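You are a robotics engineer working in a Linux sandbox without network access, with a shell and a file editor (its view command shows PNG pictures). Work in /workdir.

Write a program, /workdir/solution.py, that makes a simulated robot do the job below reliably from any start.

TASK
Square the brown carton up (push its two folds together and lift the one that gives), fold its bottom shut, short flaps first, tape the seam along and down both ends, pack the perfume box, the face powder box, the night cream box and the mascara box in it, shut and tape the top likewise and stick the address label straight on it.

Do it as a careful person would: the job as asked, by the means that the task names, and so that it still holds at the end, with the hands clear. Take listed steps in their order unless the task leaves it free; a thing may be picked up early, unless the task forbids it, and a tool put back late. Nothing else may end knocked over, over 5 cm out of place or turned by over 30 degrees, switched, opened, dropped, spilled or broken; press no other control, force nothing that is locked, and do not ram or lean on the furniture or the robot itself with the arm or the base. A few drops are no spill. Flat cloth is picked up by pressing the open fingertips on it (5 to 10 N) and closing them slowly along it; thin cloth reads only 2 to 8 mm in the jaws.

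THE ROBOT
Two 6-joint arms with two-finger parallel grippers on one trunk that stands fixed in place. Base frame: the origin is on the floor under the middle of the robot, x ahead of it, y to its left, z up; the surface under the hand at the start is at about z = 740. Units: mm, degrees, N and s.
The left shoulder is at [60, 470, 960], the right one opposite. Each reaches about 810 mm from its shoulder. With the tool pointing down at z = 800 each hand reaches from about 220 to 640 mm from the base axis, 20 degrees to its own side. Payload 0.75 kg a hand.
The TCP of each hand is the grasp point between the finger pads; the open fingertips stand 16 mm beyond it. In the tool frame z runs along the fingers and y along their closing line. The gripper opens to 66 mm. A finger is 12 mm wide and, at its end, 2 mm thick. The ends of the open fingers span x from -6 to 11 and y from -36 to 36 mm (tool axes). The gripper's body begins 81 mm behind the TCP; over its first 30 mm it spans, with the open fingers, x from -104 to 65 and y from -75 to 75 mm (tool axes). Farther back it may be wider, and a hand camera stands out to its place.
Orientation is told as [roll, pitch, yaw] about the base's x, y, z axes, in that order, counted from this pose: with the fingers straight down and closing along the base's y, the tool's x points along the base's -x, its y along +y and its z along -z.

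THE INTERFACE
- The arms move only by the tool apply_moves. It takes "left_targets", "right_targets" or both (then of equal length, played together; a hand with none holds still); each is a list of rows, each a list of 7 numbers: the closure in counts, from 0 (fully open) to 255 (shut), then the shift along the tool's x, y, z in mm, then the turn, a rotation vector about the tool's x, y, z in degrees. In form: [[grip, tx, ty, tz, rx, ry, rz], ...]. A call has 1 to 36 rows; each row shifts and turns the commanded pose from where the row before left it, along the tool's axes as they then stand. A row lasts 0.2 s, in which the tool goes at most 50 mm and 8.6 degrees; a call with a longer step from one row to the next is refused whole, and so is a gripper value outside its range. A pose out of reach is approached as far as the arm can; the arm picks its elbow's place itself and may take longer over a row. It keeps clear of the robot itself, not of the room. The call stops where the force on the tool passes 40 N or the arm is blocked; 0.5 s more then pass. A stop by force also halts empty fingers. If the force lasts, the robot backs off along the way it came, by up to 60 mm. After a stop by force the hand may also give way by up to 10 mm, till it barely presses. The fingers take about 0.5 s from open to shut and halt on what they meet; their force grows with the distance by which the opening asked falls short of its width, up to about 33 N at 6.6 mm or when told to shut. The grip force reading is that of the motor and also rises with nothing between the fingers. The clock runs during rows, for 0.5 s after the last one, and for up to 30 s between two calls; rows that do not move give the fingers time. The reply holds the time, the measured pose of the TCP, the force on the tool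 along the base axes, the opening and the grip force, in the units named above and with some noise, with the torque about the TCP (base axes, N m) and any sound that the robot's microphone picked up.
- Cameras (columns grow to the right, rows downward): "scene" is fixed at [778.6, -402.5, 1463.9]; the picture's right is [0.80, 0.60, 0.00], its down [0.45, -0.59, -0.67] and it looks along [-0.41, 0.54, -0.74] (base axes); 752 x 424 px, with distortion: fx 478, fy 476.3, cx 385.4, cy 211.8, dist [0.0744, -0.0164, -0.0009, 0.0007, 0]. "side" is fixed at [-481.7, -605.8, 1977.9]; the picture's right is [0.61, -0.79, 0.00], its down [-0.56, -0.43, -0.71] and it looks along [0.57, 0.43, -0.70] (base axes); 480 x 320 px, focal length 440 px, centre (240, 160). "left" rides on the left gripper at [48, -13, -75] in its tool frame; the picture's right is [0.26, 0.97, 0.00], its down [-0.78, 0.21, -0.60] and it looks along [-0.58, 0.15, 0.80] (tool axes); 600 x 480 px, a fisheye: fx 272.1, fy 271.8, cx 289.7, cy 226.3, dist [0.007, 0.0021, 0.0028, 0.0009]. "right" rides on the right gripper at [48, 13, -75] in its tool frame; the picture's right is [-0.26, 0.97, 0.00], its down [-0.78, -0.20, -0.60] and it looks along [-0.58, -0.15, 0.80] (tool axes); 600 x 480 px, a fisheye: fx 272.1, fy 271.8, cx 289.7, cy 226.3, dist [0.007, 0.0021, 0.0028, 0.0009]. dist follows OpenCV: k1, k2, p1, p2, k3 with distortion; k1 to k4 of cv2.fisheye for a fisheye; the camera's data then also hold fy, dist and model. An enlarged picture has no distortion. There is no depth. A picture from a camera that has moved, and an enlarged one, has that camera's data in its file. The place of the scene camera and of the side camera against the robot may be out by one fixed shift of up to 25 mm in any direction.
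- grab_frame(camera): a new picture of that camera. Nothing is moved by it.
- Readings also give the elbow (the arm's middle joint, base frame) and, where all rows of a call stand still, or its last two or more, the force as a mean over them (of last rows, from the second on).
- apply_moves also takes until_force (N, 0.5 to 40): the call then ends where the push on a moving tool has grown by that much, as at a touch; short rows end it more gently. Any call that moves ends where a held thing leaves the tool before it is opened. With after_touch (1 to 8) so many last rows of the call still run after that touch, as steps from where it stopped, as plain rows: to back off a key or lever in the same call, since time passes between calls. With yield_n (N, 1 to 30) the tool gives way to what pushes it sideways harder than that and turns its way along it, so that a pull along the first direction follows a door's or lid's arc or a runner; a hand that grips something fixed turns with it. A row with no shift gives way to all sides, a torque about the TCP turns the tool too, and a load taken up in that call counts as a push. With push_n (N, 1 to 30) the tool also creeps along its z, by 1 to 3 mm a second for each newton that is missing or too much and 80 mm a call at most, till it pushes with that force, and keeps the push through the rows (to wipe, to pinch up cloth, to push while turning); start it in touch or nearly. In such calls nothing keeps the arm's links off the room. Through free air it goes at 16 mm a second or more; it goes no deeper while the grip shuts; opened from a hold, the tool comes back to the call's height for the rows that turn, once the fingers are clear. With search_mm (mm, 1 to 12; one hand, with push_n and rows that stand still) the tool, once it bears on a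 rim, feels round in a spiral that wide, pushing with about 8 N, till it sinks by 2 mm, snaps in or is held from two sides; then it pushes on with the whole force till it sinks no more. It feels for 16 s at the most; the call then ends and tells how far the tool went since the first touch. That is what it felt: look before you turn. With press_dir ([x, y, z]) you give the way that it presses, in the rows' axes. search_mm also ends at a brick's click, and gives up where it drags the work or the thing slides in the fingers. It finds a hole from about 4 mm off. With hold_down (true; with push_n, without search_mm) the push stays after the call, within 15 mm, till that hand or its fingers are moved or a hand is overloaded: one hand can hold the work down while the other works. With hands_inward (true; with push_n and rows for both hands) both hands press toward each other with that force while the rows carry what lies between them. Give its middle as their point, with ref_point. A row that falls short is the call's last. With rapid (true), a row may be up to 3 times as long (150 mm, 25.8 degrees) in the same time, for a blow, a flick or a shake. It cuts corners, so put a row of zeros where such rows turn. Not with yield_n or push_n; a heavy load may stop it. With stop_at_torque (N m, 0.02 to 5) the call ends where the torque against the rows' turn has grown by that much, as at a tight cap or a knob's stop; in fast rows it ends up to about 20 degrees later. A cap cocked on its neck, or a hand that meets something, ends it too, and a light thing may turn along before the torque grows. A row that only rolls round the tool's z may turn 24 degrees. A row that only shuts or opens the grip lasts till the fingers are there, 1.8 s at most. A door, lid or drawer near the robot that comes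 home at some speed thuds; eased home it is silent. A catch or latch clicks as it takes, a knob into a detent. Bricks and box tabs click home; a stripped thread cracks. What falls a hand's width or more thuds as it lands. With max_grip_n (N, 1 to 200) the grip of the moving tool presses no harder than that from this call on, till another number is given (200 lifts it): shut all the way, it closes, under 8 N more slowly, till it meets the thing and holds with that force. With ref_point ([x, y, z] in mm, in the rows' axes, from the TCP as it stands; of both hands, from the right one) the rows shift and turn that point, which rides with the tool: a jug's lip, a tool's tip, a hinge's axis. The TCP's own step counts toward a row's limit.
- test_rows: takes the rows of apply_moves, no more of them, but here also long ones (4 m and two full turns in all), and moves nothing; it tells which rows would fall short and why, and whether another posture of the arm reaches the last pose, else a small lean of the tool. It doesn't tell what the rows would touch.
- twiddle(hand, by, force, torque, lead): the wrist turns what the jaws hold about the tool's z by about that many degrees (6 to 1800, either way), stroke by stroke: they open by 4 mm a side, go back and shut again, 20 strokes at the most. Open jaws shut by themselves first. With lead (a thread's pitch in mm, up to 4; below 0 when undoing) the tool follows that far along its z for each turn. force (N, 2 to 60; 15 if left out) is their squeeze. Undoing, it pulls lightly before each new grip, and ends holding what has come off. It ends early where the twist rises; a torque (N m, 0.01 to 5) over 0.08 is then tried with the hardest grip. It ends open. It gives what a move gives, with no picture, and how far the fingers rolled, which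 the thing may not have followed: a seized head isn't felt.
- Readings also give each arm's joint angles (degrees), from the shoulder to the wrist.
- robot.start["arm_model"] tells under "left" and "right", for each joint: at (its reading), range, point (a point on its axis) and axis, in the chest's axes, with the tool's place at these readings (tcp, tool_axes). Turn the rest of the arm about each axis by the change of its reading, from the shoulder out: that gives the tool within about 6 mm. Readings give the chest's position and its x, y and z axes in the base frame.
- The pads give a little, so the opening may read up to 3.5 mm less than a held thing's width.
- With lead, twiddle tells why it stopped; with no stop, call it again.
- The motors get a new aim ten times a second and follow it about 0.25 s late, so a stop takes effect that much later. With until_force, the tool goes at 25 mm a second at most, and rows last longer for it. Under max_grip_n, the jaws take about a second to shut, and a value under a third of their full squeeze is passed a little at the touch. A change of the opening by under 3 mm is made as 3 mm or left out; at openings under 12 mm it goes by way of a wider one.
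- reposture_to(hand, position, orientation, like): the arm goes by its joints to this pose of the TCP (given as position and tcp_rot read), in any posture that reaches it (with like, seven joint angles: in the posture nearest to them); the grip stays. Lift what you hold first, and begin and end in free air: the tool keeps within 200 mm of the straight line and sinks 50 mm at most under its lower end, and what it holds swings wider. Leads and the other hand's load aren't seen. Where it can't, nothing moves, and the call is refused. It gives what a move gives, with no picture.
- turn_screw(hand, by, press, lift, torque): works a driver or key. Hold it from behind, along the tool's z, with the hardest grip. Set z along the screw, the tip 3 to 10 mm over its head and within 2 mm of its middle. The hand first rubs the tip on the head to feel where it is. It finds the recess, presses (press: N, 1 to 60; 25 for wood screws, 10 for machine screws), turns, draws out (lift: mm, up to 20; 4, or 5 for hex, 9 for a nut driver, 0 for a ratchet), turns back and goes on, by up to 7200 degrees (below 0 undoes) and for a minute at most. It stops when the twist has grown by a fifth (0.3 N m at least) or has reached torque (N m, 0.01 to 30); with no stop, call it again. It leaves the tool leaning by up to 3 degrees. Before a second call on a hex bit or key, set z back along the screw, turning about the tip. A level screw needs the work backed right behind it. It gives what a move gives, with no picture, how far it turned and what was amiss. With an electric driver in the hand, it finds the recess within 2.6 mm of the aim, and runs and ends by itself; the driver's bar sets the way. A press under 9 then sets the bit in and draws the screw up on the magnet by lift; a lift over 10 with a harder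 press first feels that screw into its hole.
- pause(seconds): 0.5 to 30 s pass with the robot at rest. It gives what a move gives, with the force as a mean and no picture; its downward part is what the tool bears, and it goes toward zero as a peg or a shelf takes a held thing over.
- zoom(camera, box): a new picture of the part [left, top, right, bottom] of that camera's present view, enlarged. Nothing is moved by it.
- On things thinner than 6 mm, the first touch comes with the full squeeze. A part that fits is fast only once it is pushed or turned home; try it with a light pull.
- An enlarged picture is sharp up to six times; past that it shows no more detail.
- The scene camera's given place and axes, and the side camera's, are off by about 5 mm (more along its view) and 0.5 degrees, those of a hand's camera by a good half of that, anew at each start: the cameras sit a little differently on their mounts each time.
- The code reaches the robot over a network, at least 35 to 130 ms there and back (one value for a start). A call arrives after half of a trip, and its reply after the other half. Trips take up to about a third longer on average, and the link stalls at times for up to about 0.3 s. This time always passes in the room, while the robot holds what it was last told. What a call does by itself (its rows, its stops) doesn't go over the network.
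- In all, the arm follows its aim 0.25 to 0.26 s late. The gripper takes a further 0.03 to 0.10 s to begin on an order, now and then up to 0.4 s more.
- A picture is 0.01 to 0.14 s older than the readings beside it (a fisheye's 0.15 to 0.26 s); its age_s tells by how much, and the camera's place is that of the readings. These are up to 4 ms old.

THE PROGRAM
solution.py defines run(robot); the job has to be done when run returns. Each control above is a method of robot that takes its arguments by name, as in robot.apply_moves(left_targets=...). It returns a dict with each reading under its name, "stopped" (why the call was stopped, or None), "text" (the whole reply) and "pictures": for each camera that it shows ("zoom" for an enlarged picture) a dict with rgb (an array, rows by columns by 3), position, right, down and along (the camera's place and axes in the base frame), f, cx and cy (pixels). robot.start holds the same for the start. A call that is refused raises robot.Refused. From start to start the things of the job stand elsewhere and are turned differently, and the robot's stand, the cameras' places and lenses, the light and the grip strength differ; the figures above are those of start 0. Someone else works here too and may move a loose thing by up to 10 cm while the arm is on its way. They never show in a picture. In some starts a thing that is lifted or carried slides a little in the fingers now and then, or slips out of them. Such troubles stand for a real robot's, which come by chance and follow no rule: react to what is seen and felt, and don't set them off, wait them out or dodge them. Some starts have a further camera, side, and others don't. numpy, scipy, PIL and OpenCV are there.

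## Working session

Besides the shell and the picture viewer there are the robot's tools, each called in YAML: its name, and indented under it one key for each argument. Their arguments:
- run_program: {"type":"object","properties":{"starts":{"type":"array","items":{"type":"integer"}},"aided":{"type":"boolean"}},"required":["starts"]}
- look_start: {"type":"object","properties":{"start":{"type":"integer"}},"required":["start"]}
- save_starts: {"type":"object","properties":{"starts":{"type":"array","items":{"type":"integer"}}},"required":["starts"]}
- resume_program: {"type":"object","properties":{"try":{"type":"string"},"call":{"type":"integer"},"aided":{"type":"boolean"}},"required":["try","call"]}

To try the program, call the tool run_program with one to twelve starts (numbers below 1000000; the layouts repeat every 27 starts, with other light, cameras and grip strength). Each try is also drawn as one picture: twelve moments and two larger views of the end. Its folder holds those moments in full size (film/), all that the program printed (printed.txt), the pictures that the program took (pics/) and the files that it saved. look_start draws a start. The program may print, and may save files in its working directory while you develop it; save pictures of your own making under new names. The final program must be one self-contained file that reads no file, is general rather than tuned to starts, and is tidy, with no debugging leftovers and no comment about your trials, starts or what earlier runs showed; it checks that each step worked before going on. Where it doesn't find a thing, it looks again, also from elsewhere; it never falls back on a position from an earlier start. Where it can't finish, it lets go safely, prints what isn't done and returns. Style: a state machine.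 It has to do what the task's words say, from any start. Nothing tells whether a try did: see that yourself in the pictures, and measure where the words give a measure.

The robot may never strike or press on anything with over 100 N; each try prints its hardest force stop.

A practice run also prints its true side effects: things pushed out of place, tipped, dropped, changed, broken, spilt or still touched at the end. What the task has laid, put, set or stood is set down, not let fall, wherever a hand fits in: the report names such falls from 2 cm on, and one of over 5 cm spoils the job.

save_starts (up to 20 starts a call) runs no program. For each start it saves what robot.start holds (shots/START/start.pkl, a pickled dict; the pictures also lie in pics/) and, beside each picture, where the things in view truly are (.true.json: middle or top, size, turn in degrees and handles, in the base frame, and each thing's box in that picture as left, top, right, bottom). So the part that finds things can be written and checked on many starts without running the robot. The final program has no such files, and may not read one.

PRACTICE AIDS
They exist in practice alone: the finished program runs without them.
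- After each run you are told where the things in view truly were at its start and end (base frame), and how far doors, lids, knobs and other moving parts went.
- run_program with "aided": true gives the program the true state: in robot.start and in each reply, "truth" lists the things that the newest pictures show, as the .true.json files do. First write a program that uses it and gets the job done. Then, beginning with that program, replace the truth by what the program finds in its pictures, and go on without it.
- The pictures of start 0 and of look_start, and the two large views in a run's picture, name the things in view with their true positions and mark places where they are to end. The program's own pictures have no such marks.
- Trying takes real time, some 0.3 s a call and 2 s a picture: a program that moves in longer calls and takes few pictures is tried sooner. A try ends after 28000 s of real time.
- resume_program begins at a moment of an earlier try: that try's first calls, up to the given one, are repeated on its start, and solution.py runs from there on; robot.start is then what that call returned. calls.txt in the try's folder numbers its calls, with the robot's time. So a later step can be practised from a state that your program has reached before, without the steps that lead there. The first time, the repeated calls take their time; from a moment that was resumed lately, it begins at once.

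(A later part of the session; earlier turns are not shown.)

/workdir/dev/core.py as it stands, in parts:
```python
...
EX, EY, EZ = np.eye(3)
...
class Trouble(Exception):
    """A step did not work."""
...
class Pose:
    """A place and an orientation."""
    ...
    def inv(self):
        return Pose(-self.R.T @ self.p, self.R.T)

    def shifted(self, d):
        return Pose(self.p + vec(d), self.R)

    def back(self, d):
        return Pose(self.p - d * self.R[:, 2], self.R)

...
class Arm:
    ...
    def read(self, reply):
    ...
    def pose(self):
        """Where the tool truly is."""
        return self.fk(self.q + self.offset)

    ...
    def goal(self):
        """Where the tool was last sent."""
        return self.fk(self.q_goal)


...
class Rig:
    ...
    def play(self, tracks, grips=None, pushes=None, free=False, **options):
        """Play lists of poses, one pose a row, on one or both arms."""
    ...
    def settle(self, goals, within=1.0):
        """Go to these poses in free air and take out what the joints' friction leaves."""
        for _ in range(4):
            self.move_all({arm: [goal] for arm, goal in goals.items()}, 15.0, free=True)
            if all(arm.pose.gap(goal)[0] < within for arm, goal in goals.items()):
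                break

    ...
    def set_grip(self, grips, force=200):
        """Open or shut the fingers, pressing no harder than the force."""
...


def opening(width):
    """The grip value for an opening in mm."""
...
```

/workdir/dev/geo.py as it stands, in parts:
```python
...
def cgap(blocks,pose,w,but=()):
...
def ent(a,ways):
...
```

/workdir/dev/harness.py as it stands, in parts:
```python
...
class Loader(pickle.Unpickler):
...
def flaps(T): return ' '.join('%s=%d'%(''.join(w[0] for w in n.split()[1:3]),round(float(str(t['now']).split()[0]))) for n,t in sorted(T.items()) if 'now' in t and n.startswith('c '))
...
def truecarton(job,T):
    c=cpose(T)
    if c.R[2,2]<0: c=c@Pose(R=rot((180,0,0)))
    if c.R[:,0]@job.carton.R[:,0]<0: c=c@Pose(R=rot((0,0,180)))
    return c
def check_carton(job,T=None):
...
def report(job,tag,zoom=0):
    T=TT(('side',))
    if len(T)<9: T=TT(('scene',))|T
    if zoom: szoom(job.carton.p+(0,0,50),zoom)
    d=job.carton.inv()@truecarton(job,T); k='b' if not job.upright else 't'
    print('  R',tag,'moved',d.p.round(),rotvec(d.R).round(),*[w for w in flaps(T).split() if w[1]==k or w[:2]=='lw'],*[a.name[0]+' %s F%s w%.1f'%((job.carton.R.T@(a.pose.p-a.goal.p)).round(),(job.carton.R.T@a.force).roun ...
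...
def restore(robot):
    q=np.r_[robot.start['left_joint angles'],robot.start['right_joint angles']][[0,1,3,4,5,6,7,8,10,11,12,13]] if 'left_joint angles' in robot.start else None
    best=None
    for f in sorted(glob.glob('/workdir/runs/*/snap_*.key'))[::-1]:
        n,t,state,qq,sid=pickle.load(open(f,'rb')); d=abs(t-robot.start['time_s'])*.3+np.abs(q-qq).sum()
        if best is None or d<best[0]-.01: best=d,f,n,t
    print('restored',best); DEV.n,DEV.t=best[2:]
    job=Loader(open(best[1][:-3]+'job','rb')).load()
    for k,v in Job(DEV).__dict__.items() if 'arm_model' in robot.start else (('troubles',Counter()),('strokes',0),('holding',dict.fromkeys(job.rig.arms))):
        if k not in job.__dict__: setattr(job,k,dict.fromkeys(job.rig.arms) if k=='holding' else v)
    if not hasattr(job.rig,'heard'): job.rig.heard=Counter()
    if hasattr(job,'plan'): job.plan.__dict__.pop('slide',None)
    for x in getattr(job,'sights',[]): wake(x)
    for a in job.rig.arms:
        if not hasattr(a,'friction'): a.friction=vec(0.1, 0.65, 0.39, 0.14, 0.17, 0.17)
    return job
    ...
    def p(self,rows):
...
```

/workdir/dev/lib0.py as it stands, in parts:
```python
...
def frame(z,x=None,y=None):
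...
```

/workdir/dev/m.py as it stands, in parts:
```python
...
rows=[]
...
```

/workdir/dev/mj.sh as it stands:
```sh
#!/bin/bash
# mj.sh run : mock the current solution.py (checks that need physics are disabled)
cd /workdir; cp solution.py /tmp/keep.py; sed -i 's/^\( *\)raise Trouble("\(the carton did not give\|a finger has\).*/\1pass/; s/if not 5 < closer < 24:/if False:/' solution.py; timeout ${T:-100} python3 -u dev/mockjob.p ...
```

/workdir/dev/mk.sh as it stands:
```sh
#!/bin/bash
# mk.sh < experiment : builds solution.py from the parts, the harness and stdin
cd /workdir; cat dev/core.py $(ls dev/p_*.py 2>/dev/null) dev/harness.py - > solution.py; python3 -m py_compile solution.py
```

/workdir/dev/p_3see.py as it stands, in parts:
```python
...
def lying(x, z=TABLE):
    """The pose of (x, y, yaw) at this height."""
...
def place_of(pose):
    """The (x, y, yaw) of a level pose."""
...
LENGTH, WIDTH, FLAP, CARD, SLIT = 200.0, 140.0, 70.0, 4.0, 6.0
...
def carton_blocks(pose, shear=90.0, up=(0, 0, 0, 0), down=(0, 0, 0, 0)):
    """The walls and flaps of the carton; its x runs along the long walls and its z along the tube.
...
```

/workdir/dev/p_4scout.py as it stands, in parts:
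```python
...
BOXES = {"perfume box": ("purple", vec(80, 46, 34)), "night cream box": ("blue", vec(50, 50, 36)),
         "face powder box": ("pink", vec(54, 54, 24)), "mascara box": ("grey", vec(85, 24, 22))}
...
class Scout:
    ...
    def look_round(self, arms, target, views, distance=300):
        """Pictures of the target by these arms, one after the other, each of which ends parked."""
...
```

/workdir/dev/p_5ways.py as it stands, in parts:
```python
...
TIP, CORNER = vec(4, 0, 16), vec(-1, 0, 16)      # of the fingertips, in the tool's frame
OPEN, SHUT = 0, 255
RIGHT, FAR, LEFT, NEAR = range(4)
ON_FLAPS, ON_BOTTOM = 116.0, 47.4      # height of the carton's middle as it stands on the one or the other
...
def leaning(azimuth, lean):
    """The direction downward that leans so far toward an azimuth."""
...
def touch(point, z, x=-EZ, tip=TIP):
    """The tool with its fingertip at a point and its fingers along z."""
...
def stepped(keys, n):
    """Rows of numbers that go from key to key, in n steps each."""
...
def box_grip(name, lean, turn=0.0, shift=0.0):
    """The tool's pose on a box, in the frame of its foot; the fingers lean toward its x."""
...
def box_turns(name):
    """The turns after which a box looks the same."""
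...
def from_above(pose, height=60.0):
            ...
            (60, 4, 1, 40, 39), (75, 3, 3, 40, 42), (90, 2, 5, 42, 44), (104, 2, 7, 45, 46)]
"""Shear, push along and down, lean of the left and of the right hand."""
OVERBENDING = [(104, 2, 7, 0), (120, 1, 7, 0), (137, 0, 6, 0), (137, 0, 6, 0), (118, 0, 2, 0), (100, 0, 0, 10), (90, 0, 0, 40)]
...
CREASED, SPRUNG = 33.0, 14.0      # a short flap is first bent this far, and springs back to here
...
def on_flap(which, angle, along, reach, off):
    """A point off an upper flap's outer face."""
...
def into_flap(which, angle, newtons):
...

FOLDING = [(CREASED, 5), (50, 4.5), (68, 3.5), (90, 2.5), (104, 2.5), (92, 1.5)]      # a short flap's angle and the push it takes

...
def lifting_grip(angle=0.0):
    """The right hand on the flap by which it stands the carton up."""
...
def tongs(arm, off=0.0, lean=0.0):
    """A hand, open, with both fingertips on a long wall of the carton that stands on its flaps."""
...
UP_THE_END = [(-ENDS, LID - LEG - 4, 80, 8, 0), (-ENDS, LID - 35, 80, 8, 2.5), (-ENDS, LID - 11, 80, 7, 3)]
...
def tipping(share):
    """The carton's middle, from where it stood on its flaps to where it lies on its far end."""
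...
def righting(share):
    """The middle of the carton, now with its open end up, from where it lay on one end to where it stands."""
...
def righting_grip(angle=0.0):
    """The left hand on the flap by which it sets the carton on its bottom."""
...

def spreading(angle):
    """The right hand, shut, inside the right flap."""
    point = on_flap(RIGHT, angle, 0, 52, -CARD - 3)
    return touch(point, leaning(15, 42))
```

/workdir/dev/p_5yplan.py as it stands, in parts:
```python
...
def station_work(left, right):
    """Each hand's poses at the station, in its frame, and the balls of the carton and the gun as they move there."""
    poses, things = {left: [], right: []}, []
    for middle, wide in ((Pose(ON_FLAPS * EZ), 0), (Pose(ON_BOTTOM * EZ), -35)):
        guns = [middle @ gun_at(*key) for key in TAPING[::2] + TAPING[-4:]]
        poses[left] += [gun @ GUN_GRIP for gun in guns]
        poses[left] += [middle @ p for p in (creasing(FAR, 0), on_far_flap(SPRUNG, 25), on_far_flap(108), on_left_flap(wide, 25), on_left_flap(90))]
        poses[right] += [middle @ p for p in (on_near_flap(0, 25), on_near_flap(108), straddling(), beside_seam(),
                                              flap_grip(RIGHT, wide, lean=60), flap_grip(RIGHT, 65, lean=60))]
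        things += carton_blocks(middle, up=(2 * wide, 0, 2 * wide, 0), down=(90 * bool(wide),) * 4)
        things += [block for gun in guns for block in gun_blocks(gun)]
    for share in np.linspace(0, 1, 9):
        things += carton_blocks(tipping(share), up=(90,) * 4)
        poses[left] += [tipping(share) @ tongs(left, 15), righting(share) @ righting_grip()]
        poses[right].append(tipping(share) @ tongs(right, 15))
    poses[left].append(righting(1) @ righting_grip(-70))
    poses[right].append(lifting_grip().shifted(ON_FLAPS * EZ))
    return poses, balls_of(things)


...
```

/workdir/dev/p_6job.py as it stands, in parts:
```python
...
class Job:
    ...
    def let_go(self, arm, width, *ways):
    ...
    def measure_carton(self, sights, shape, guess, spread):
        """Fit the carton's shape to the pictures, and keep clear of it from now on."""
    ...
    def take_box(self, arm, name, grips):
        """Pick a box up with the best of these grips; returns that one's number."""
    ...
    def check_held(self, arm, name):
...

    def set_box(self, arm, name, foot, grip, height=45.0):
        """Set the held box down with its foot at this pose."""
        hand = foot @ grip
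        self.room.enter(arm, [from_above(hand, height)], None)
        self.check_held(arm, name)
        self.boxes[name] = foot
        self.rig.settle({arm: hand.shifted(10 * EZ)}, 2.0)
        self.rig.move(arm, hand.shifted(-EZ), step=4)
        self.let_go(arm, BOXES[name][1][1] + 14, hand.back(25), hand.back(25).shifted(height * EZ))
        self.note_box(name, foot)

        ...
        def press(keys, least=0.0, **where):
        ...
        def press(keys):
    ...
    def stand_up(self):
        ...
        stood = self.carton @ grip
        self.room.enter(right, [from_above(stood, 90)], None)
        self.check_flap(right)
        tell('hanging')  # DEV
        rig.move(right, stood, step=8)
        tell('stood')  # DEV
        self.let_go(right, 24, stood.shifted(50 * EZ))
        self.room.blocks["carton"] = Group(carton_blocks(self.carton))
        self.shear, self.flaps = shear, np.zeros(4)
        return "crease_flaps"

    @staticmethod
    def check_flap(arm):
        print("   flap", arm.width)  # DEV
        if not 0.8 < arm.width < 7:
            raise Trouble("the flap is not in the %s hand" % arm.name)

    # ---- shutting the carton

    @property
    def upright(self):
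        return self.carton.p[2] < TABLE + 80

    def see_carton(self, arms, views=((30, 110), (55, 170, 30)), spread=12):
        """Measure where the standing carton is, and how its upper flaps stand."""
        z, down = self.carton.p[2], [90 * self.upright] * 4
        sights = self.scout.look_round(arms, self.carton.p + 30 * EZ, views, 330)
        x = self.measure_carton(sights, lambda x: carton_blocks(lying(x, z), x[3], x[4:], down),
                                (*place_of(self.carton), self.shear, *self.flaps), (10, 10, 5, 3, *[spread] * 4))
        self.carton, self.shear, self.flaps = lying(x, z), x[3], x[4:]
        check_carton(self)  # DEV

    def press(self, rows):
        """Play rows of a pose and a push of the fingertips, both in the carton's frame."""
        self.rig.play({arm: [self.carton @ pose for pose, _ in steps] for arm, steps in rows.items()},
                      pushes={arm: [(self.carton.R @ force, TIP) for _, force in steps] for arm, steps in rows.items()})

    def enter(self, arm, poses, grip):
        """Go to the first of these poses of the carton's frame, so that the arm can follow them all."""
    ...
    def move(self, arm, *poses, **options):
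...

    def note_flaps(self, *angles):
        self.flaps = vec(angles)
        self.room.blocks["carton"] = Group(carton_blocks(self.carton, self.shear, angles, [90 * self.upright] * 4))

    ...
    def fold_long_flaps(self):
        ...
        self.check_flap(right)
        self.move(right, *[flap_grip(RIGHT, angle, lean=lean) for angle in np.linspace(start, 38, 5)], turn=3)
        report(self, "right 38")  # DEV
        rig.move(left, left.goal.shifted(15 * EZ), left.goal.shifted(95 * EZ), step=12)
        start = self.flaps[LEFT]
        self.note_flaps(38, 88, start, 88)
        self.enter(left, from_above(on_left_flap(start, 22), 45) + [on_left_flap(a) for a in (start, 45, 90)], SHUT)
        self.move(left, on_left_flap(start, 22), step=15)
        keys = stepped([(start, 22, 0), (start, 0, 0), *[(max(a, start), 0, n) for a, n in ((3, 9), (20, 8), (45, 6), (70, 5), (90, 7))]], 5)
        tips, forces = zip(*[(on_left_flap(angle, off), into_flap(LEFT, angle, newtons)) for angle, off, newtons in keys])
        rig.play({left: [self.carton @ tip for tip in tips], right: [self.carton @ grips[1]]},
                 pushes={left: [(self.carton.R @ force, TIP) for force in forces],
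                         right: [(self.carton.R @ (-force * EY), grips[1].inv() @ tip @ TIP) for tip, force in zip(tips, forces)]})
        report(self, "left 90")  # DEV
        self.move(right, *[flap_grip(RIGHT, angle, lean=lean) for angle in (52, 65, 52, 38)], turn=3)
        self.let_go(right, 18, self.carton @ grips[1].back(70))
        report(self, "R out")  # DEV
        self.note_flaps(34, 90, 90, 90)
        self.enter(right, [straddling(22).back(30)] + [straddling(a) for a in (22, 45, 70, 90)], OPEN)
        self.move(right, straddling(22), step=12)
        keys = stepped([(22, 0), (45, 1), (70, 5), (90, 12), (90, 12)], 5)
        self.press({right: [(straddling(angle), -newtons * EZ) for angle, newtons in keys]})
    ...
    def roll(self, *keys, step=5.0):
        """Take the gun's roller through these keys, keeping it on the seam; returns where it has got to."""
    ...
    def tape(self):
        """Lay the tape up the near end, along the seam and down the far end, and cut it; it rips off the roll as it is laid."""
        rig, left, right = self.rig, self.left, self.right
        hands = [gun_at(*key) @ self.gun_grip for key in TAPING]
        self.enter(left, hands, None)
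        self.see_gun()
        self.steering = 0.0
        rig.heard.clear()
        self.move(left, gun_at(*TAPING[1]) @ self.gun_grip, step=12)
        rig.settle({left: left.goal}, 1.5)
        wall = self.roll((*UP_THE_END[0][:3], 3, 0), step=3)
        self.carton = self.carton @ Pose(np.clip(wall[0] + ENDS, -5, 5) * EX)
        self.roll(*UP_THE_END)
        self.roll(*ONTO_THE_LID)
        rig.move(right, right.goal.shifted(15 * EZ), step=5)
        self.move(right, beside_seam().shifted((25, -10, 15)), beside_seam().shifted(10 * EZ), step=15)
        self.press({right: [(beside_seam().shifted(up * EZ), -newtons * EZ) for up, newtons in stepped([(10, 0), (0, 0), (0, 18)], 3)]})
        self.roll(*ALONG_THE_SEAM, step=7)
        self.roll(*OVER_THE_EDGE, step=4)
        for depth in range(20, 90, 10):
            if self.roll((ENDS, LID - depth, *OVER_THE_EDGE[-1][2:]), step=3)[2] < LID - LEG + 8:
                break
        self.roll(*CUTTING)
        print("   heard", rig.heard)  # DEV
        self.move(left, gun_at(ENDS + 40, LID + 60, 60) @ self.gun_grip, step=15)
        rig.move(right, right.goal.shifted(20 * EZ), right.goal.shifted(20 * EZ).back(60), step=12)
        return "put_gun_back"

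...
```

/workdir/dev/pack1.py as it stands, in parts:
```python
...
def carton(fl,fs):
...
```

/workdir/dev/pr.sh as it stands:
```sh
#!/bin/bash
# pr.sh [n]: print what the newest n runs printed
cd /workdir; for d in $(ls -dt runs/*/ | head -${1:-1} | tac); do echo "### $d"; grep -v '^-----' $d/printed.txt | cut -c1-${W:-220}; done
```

resume_program:
  try: "098_start6"
  call: 550

```text
start 6: the program ran to its end; ended at 971 s after 15 calls; force stops 0; side effects: none; picture: runs/099_start6/film.png
truly, at the start (base frame, mm): brown carton middle [414.0, 111.0, 742.0], turned -11.0 degrees; perfume box middle [448.0, 323.0, 757.0], turned 32.0 degrees; brown carton inside top [406.0, 72.0, 813.0], turned -11.0 degrees; face powder box middle [319.0, -188.0, 752.0], turned -19.0 degrees; night cream box middle [650.0, 291.0, 758.0], turned -28.0 degrees; mascara box middle [366.0, -92.0, 751.0], turned 139.0 degrees; address label middle [512.0, -186.0, 815.0], turned -61.0 degrees; brown carton left top flap middle [400.0, 193.0, 748.0], turned to 0.0 degrees (shut 90.0, open 0.0); brown carton front top flap middle [430.0, 191.0, 742.0], turned to 0.0 degrees (shut 90.0, open 0.0); brown carton left wall middle [385.0, 117.0, 748.0], turned to 2.0 degrees (shut 90.0, open 0.0); brown carton left bottom flap middle [369.0, 41.0, 748.0], turned to 0.0 degrees (shut 90.0, open 0.0); brown carton front bottom flap middle [398.0, 31.0, 742.0], turned to 0.0 degrees (shut 90.0, open 0.0); brown carton back top flap middle [567.0, 163.0, 751.0], turned to 0.0 degrees (shut 90.0, open 0.0); brown carton back wall middle [551.0, 83.0, 751.0], turned to 178.0 degrees (shut 90.0, open 0.0); brown carton back bottom flap middle [535.0, 4.0,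 751.0], turned to 0.0 degrees (shut 90.0, open 0.0); red tape gun middle [507.0, 484.0, 769.0], turned 6.0 degrees
truly, at the end (base frame, mm): brown carton middle [360.0, 157.0, 856.0], turned -156.0 degrees; perfume box middle [415.0, 573.0, 757.0], turned 65.0 degrees; brown carton inside top [389.0, 92.0, 896.0], turned -156.0 degrees; face powder box middle [310.0, 311.0, 752.0], turned 120.0 degrees; night cream box middle [388.0, 361.0, 758.0], turned 21.0 degrees; mascara box middle [312.0, 513.0, 751.0], turned -161.0 degrees; address label middle [512.0, -187.0, 815.0], turned -61.0 degrees; brown carton right wall middle [297.0, 50.0, 856.0], turned to 90.4 degrees (shut 90.0, open 0.0); brown carton right bottom flap middle [329.0, 65.0, 898.0], turned to 89.9 degrees (shut 90.0, open 0.0); brown carton right top flap middle [297.0, 50.0, 779.0], turned to 0.2 degrees (shut 90.0, open 0.0); brown carton front bottom flap middle [374.0, 125.0, 902.0], turned to 90.3 degrees (shut 90.0, open 0.0); brown carton back bottom flap middle [405.0, 59.0, 902.0], turned to 90.3 degrees (shut 90.0, open 0.0); brown carton back wall middle [420.0, 27.0, 856.0], turned to 89.6 degrees (shut 90.0, open 0.0); brown carton front top flap middle [360.0, 157.0, 775.0], turned to 0.2 degrees (shut 90.0, open 0.0); brown carton left bottom flap middle [450.0, 119.0, 898.0], turned to 89.9 degrees (shut 90.0, open 0.0); brown carton back top flap middle [420.0, 27.0, 775.0], turned to -0.0 degrees (shut 90.0, open 0.0)
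truly, parts that move: brown carton left top flap turns from 90 (shut) to 0 (open) degrees: 0 at the start, 0 to 0.3 on the way, 0.2 at the end; brown carton front top flap turns from 90 (shut) to 0 (open) degrees: 0 at the start, -1.9 to 0.8 on the way, 0.2 at the end; brown carton left wall turns from 90 (shut) to 0 (open) degrees: 2 at the start, 2 to 90.4 on the way, 90.4 at the end; brown carton left bottom flap turns from 90 (shut) to 0 (open) degrees: 0 at the start, 0 to 91.5 on the way, 89.9 at the end; brown carton front bottom flap turns from 90 (shut) to 0 (open) degrees: 0 at the start, -1.5 to 90.3 on the way, 90.3 at the end; brown carton back top flap turns from 90 (shut) to 0 (open) degrees: 0 at the start, -0.1 to 0.2 on the way, -0 at the end; brown carton back wall turns from 90 (shut) to 0 (open) degrees: 178 at the start, 89.6 to 178 on the way, 89.6 at the end; brown carton back bottom flap turns from 90 (shut) to 0 (open) degrees: 0 at the start, -1.5 to 90.3 on the way, 90.3 at the end
restored (np.float64(0.5999337916984251), '/workdir/runs/098_start6/snap_548.key', 548, 949.3)
== end at tip_over (call 563, 970 s)
-----------------------------------------------------------------------------------------------------------------------------------------------------------------------------------------------------------------------------------------------------------------------------------------------------------------------------------------------------------------------------------------------------------------------------------------------------------------------------------------------------------------------------------------------------------------------------------------------------------------------------------------------------------------------------------------------------------------------------------------------------------------------------------------------------------------------------------------------------------------------------------------------------------------------------------------------------------------------------------------------------------------------------------------------------------------------------------------------------------------------------------------------------------------------------------------------------------------------------------------------------------------------------------------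-------------------------------------------------------------------------------------------------------------------------------------------------------------------------------------------------------------------------------------------------------------------------------------------------------------------------------------------------------------------------------------------------------------------------------------------------------------------------------------------------------------------------------------------------------------------------------------------------------------------------------------------------------------------------------------------------------------------------------------------------------------------------------------------------------------------------------------------------------------------------------------------
```

```bash
cd /workdir; W=170 dev/pr.sh; ls runs/099_start6/pics | tail -20
```

```text
### runs/099_start6/
restored (np.float64(0.5999337916984251), '/workdir/runs/098_start6/snap_548.key', 548, 949.3)
== end at tip_over (call 563, 970 s)
615_zoom.json
615_zoom.png
619_left.json
619_left.png
620_left.json
620_left.png
621_zoom.json
621_zoom.png
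626_left.json
626_left.png
627_left.json
627_left.png
628_zoom.json
628_zoom.png
```

```bash
cd /workdir; python3 dev/m.py v/a.png 3 430 runs/099_start6/pics/*zoom.png
```

```text
(no output)
```

View /workdir/v/a.png

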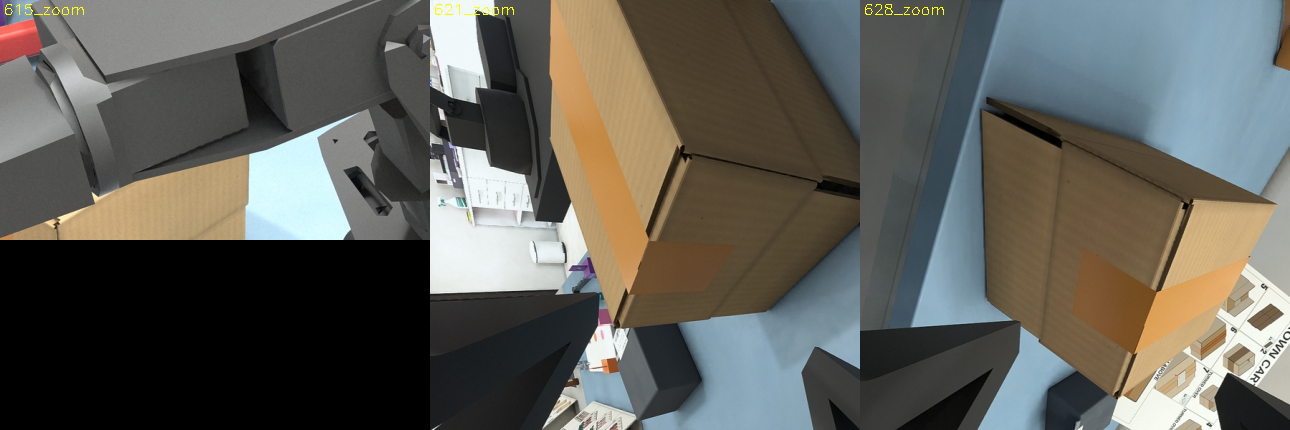

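```bash
cd /workdir; cat > /tmp/g5.py <<'E'
exec(open('/workdir/dev/geo.py').read())
for sp in (-25,-35,-45):
  B=carton_blocks(Pose(ON_BOTTOM*EZ),90,(sp,0,sp,0),[90]*4)
  for name,s,shift,lean,z in (('perfume box',-34,14,0,8),('perfume box',-34,14,0,14),('perfume box',-34,14,0,20),('perfume box',-38,14,-8,14),('mascara box',-34,14,0,42),('night cream box',45,0,15,8),('night cream box',45,0,15,14),('night cream box',45,0,15,20),('night cream box',45,0,20,14),('night cream box',45,0,10,14),('face powder box',45,0,15,44)):
    h=Pose((s,0,z))@box_grip(name,lean,0,shift); w=BOXES[name][1][1]
    print(sp,name,s,lean,z,'tcp',h.p.round(),cgap(B,h,w+10),'| above',cgap(B,h.shifted(50*EZ),w),cgap(B,h.back(50),w), ent(L,[lying((385,105,24))@h]) if sp==-35 else '')
E
python3 /tmp/g5.py | cut -c1-190 | sed 's/ box//; s/room.*//'
```

```text
-25 perfume -34 0 8 tcp [-16.   0.  39.] Rup 5 | above Nup 16 Nup 16 
-25 perfume -34 0 14 tcp [-16.   0.  45.] Rup 7 | above Nup 17 Nup 17 
-25 perfume -34 0 20 tcp [-16.   0.  51.] Rup 10 | above Nup 21 Nup 21 
-25 perfume -38 -8 14 tcp [-19.   0.  44.] Fup -1 | above Fup 24 Fup 24 
-25 mascara -34 0 42 tcp [-16.   0.  67.] Nup 16 | above Nup 34 Nup 34 
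-25 night cream 45 15 8 tcp [46.  0. 41.] Rup 1 | above Rup 22 Rup 22 
-25 night cream 45 15 14 tcp [46.  0. 47.] Rup 4 | above Rup 25 Rup 24 
-25 night cream 45 15 20 tcp [46.  0. 53.] Rup 6 | above Rup 28 Rup 27 
-25 night cream 45 20 14 tcp [45.  0. 47.] Rup 2 | above Rup 23 Rup 22 
-25 night cream 45 10 14 tcp [47.  0. 47.] Rup 5 | above Rup 26 Rup 26 
-25 face powder 45 15 44 tcp [46.  0. 71.] Rup 14 | above Rup 39 Rup 38 
-35 perfume -34 0 8 tcp [-16.   0.  39.] Rup 9 | above Nup 16 Nup 16 slack 121 [50 40 85  0 55 74]..[50 40 85  0 55 74] 
-35 perfume -34 0 14 tcp [-16.   0.  45.] Fup 12 | above Nup 17 Nup 17 slack 121 [50 39 85  0 56 74]..[50 39 85  0 56 74] 
-35 perfume -34 0 20 tcp [-16.   0.  51.] Fup 12 | above Nup 21 Nup 21 slack 120 [50 39 85  0 56 74]..[50 39 85  0 56 74] 
-35 perfume -38 -8 14 tcp [-19.   0.  44.] Fup -1 | above Fup 24 Fup 24 slack 113 [47 41 83  9 59 67]..[47 41 83  9 59 67] 
-35 mascara -34 0 42 tcp [-16.   0.  67.] Nup 16 | above Nup 34 Nup 34 slack 119 [50 37 84  0 59 74]..[50 37 84  0 59 74] 
-35 night cream 45 15 8 tcp [46.  0. 41.] Rup 4 | above Rup 33 Rup 32 slack 118 [ 49  41  84 -18  52  84]..[ 49  41  84 -18  52  84] 
-35 night cream 45 15 14 tcp [46.  0. 47.] Rup 7 | above Rup 35 Rwall 34 slack 118 [ 49  40  84 -18  52  84]..[ 49  40  84 -18  52  84] 
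-35 night cream 45 15 20 tcp [46.  0. 53.] Rup 11 | above Rup 37 Rup 36 slack 118 [ 49  40  84 -18  53  83]..[ 49  40  84 -18  53  83] 
-35 night cream 45 20 14 tcp [45.  0. 47.] Rup 5 | above Rup 34 Nup 31 slack 123 [ 51  40  86 -25  51  90]..[ 51  40  86 -25  51  90] 
-35 night cream 45 10 14 tcp [47.  0. 47.] Fup 8 | above Rup 35 Rup 35 slack 112 [ 47  41  82 -12  54  77]..[ 47  41  82 -12  54  77] 
-35 face powder 45 15 44 tcp [46.  0. 71.] Rup 19 | above Rup 41 Rup 41 slack 117 [ 49  38  84 -17  55  82]..[ 49  38  84 -17  55  82] 
-45 perfume -34 0 8 tcp [-16.   0.  39.] Fup 12 | above Nup 16 Nup 16 
-45 perfume -34 0 14 tcp [-16.   0.  45.] Fup 12 | above Nup 17 Nup 17 
-45 perfume -34 0 20 tcp [-16.   0.  51.] Fup 12 | above Nup 21 Nup 21 
-45 perfume -38 -8 14 tcp [-19.   0.  44.] Fup -1 | above Fup 24 Fup 24 
-45 mascara -34 0 42 tcp [-16.   0.  67.] Nup 16 | above Nup 34 Nup 34 
-45 night cream 45 15 8 tcp [46.  0. 41.] Fup 4 | above Rup 33 Rwall 32 
-45 night cream 45 15 14 tcp [46.  0. 47.] Fup 10 | above Rwall 35 Rwall 34 
-45 night cream 45 15 20 tcp [46.  0. 53.] Rup 15 | above Rup 37 Rup 36 
-45 night cream 45 20 14 tcp [45.  0. 47.] Rup 8 | above Rwall 34 Nup 31 
-45 night cream 45 10 14 tcp [47.  0. 47.] Fup 8 | above Rwall 35 Rwall 35 
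-45 face powder 45 15 44 tcp [46.  0. 71.] Rup 19 | above Rup 41 Rup 41 
```

```bash
cd /workdir; python3 - <<'E'
p='dev/p_5ways.py'; s=open(p).read()
s=s.replace('''def spreading(angle):
    """The right hand, shut, inside the right flap."""
    point = on_flap(RIGHT, angle, 0, 52, -CARD - 3)
    return touch(point, leaning(15, 42))''','''def spreading(angle, off=0.0):
    """The right hand, shut, inside the right flap."""
    point = on_flap(RIGHT, angle, 0, 52, -CARD - 3 - off)
    return touch(point, leaning(15, 42))


SPREAD, WIDE = -75.0, -37.0      # the long flaps are bent out this far, and spring back to here
FLOOR = 2 * CARD - ON_BOTTOM
PACKING = {"perfume box": (-34, FLOOR, 0, 14), "face powder box": (45, FLOOR + 5, 14, 0),
           "night cream box": (45, FLOOR + 24, 14, 0), "mascara box": (-34, FLOOR + 34, 0, 14)}
"""Each box's foot along the seam and its height; the hand's lean and its shift along the box."""''')
s=s.replace('''"""Shear, push along and down, lean of the left and of the right hand."""''','''"""Shear, push along and down, lean of the left and of the right hand."""''')
s=s.replace('''FOLDING = [(CREASED''','''BENDING = [(3, 9), (20, 8), (45, 6), (70, 5)]      # a long flap's angle and the push it takes
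FOLDING = [(CREASED''')
open(p,'w').write(s)

p='dev/p_5yplan.py'; s=open(p).read()
s=s.replace("(Pose(ON_BOTTOM * EZ), -35)","(Pose(ON_BOTTOM * EZ), WIDE)").replace("righting_grip(-70)","righting_grip(SPREAD)")
s=s.replace("    poses[right].append(lifting_grip().shifted(ON_FLAPS * EZ))","    poses[right] += [lifting_grip().shifted(ON_FLAPS * EZ), righting(1) @ spreading(0), righting(1) @ spreading(SPREAD)]")
open(p,'w').write(s)

p='dev/p_6job.py'; s=open(p).read()
s=s.replace('''        self.shear, self.flaps = shear, np.zeros(4)
''','''        self.stance, self.shear, self.flaps = Pose(ON_FLAPS * EZ), shear, np.zeros(4)
''')
a=s.index("    @property\n    def upright"); b=s.index("        check_carton(self)")
s=s[:a]+'''    @property
    def turned(self):
        """Whether the carton has been turned over, so that its top flaps are the open ones."""
        return self.stance.p[2] < ON_FLAPS

    def see_carton(self, arms, views=((30, 110), (55, 170, 30)), spread=12):
        """Measure where the carton is, and how its flaps stand."""
        sights = self.scout.look_round(arms, self.carton @ (30 * EZ), views, 330)
        x = self.measure_carton(sights, lambda x: carton_blocks(lying(x) @ self.stance, x[3], x[4:], [90 * self.turned] * 4),
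                                (*place_of(self.carton @ self.stance.inv()), self.shear, *self.flaps), (10, 10, 5, 3, *[spread] * 4))
        self.carton, self.shear, self.flaps = lying(x) @ self.stance, x[3], x[4:]
'''+s[b:]
s=s.replace("self.upright","self.turned")
a=s.index("        keys = stepped([(start, 22, 0), (start, 0, 0), *[(max(a, start), 0, n) for a, n in ((3, 9)"); b=s.index('        report(self, "left 90")')
s=s[:a]+'''        self.push_flap(left, on_left_flap, LEFT, [(start, 22, 0), (start, 0, 0), *[(a, 0, n) for a, n in BENDING], (90, 0, 7)])
'''+s[b:]
s=s.replace('''    def note_flaps(self''','''    def push_flap(self, arm, hand, which, keys):
        """Push a flap through keys of angle, distance and force, while the other hand's grip takes the sideways push."""
        holder = self.right if arm is self.left else self.left
        tips, forces = zip(*[(self.carton @ hand(angle, off), self.carton.R @ into_flap(which, angle, newtons))
                             for angle, off, newtons in stepped(keys, 5)])
        self.rig.play({arm: list(tips), holder: [holder.goal]},
                      pushes={arm: [(force, TIP) for force in forces],
                              holder: [(force * (-1, -1, 0), holder.goal.inv() @ tip @ TIP) for tip, force in zip(tips, forces)]})

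    def note_flaps(self''')
a=s.index("        wall = self.roll((*UP"); b=s.index("        self.roll(*UP_THE_END)")
s=s[:a]+s[b:]
s=s.replace('''    def set_box(self, arm, name, foot, grip, height=45.0):
        """Set the held box down with its foot at this pose."""
        hand = foot @ grip
        self.room.enter(arm, [from_above(hand, height)], None)
        self.check_held(arm, name)
        self.boxes[name] = foot
        self.rig.settle({arm: hand.shifted(10 * EZ)}, 2.0)
        self.rig.move(arm, hand.shifted(-EZ), step=4)
        self.let_go(arm, BOXES[name][1][1] + 14, hand.back(25), hand.back(25).shifted(height * EZ))''','''    def set_box(self, arm, name, foot, grip, height=45.0):
        """Set the held box down with its foot at this pose."""
        hand = foot @ grip
        self.room.enter(arm, [from_above(hand, height)], None)
        self.rig.settle({arm: hand.shifted(0.25 * height * EZ)}, 2.0)
        self.rig.move(arm, hand.shifted(-EZ), step=5)
        self.check_held(arm, name)
        self.let_go(arm, BOXES[name][1][1] + 14, hand.back(25), hand.back(25).shifted((height - 15) * EZ))''')
s+='''
    # ---- turning the carton over and packing it

    def tip_over(self):
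        """Take the carton between both hands and lay it on its far end."""
        rig = self.rig
        self.see_carton(rig.arms, spread=3)
        start = place_of(self.carton)
        frames = [lying(start + share * (self.plan.station - start)) @ tipping(share) for share in np.linspace(0, 1, 33)]
        for arm in rig.arms:
            self.room.enter(arm, [[frames[0] @ tongs(arm, 30), *[frame @ tongs(arm) for frame in frames[::4]]]], OPEN)
        rig.settle({arm: frames[0] @ tongs(arm, 8) for arm in rig.arms}, 1.5)

        def carry(steps):
            rig.play({arm: [frame @ tongs(arm, off) for frame, off, _ in steps] for arm in rig.arms},
                     pushes={arm: [(-arm.side * newtons * frame.R[:, 1], TIP) for frame, _, newtons in steps] for arm in rig.arms})

        carry([(frames[0], *key) for key in stepped([(8, 0), (0, 0), (0, 12)], 4)])
        print("   tongs", [frames[0].inv() @ arm.pose @ TIP for arm in rig.arms])  # DEV
        if abs(np.linalg.norm(self.left.pose @ TIP - self.right.pose @ TIP) - WIDTH - 2 * CARD) > 12:
            raise Trouble("the carton is not between the hands")
        carry([(frame, 0, 12) for frame in frames + frames[-1:]])
        print("   tongs", [frames[-1].inv() @ arm.pose @ TIP for arm in rig.arms])  # DEV
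        carry([(frames[-1], *key) for key in stepped([(0, 12), (0, 0), (30, 0)], 4)])
        self.stance = righting(0)
        self.carton = lying(self.plan.station) @ self.stance
        self.note_flaps(0, 0, 0, 0)
        return "set_upright"

    def set_upright(self):
        """Take the carton by a top flap and stand it on its bottom."""
        rig, left = self.rig, self.left
        self.see_carton(rig.arms, ((30, 110), (45, 170, 30)))
        start, grip = place_of(self.carton @ self.stance.inv()), righting_grip(self.flaps[LEFT])
        hands = [lying(start + share * (self.plan.station - start)) @ righting(share) @ grip for share in np.linspace(0, 1, 33)]
        self.room.enter(left, [[hands[0].back(50), *hands[::4]]], opening(40))
        rig.move(left, hands[0], step=10)
        rig.set_grip({left: SHUT})
        self.check_flap(left)
        rig.play({left: hands})
        self.check_flap(left)
        self.stance = Pose(ON_BOTTOM * EZ)
        self.carton = lying(self.plan.station) @ self.stance
        self.move(left, grip, push=(-2 * EZ, TIP))
        report(self, "upright")  # DEV
        self.note_flaps(*self.flaps)
        self.spread_flaps()
        return "pack"

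    def spread_flaps(self):
        """Bend both long flaps outward, to make room for the hand; the left hand has hold of the left one."""
        left, right, start = self.left, self.right, self.flaps[RIGHT]
        self.enter(right, from_above(spreading(start, 18), 55) + [spreading(angle) for angle in (start, WIDE, SPREAD)], SHUT)
        self.move(right, spreading(start, 18), step=12)
        self.push_flap(right, spreading, RIGHT, [(start, 18, 0), (start, 0, 0), *[(-a, 0, -n) for a, n in BENDING], (SPREAD, 0, -5)])
        report(self, "right out")  # DEV
        self.press({left: [(righting_grip(angle), -2 * EZ) for angle, in stepped([[self.flaps[LEFT]], [WIDE], [SPREAD], [WIDE]], 8)]})
        report(self, "left out")  # DEV
        self.let_go(left, 26, self.carton @ righting_grip(WIDE).back(60))
        self.move(right, spreading(-55, 5), spreading(WIDE, 12), spreading(WIDE, 12).shifted(50 * EZ), step=12)
        self.note_flaps(WIDE, 0, WIDE, 0)

    def pack(self):
        """Put the next box into the carton."""
        name = next((name for name in PACKING if name in self.boxes), None)
        if name is None:
            return "crease_flaps"
        along, z, lean, shift = PACKING[name]
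        if len(self.boxes) == len(BOXES):
            self.see_carton(self.rig.arms)
        self.take_box(self.left, name, [box_grip(name, lean, turn, shift) for turn in box_turns(name)])
        self.set_box(self.left, name, self.carton @ Pose((along, 0, z)), box_grip(name, lean, 0, shift), 150 - z)
        del self.boxes[name], self.room.blocks[name]
        return "pack"
'''
s=s.replace("150 - z)","135 - z)")
open(p,'w').write(s)
p='dev/harness.py'; s=open(p).read()
s=s.replace("not job.upright","not job.turned").replace("    if hasattr(job,'plan')","    if not hasattr(job,'stance'): job.stance=Pose(ON_FLAPS*EZ)\n    if hasattr(job,'plan')")
s=s.replace("    if c.R[2,2]<0: c=c@","    if c.R[:,2]@job.carton.R[:,2]<0: c=c@")
open(p,'w').write(s)
E
(echo "END='stick_label'"; cat dev/std.txt) | dev/mk.sh; T=300 dev/mj.sh 073_start6 | awk '/== tip_over/{p=1} p' | grep -v "in hand\|^   box\|^   carton" | cut -c1-140
```

```text
== tip_over (call 346, 684 s)
   enter left 0 [ 28.  32. 157. -38. -97.  -6.] [ 18.  31. 143. -48. -86.  94.] 16
tip_over: the right arm does not reach [438.  50. 889.]
== tip_over (call 373, 740 s)
   enter left 0 [ 28.  32. 157. -38. -97.  -6.] [ 18.  31. 143. -48. -86.  94.] 16
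tip_over: the right arm does not reach [438.  50. 889.]
== tip_over (call 411, 804 s)
   enter left 0 [ 28.  32. 157. -38. -97.  -6.] [ 18.  31. 143. -48. -86.  94.] 16
tip_over: the right arm does not reach [438.  50. 889.]
== tip_over (call 441, 859 s)
   enter left 0 [ 28.  32. 157. -38. -97.  -6.] [ 18.  31. 143. -48. -86.  94.] 16
tip_over: the right arm does not reach [438.  50. 889.]
le "/workdir/solution.py", line 1530, in advance
    self.state = getattr(self, state)()
  File "/workdir/solution.py", line 2077, in tip_over
    self.room.enter(arm, [[frames[0] @ tongs(arm, 30), *[frame @ tongs(arm) for frame in frames[::4]]]], OPEN)
  File "/workdir/solution.py", line 646, in enter
    rank, qs, room = self.choose(arm, paths, None if grip is None else 66 * (1 - grip / 255), but)
  File "/workdir/solution.py", line 641, in choose
    raise Trouble("the %s arm does not reach %s" % (arm.name, paths[0][-1].p.round()))
sol.Trouble: the right arm does not reach [438.  50. 889.]
 call 466
--------------------------------------------------------------------------------------------------------------------------------------------
```

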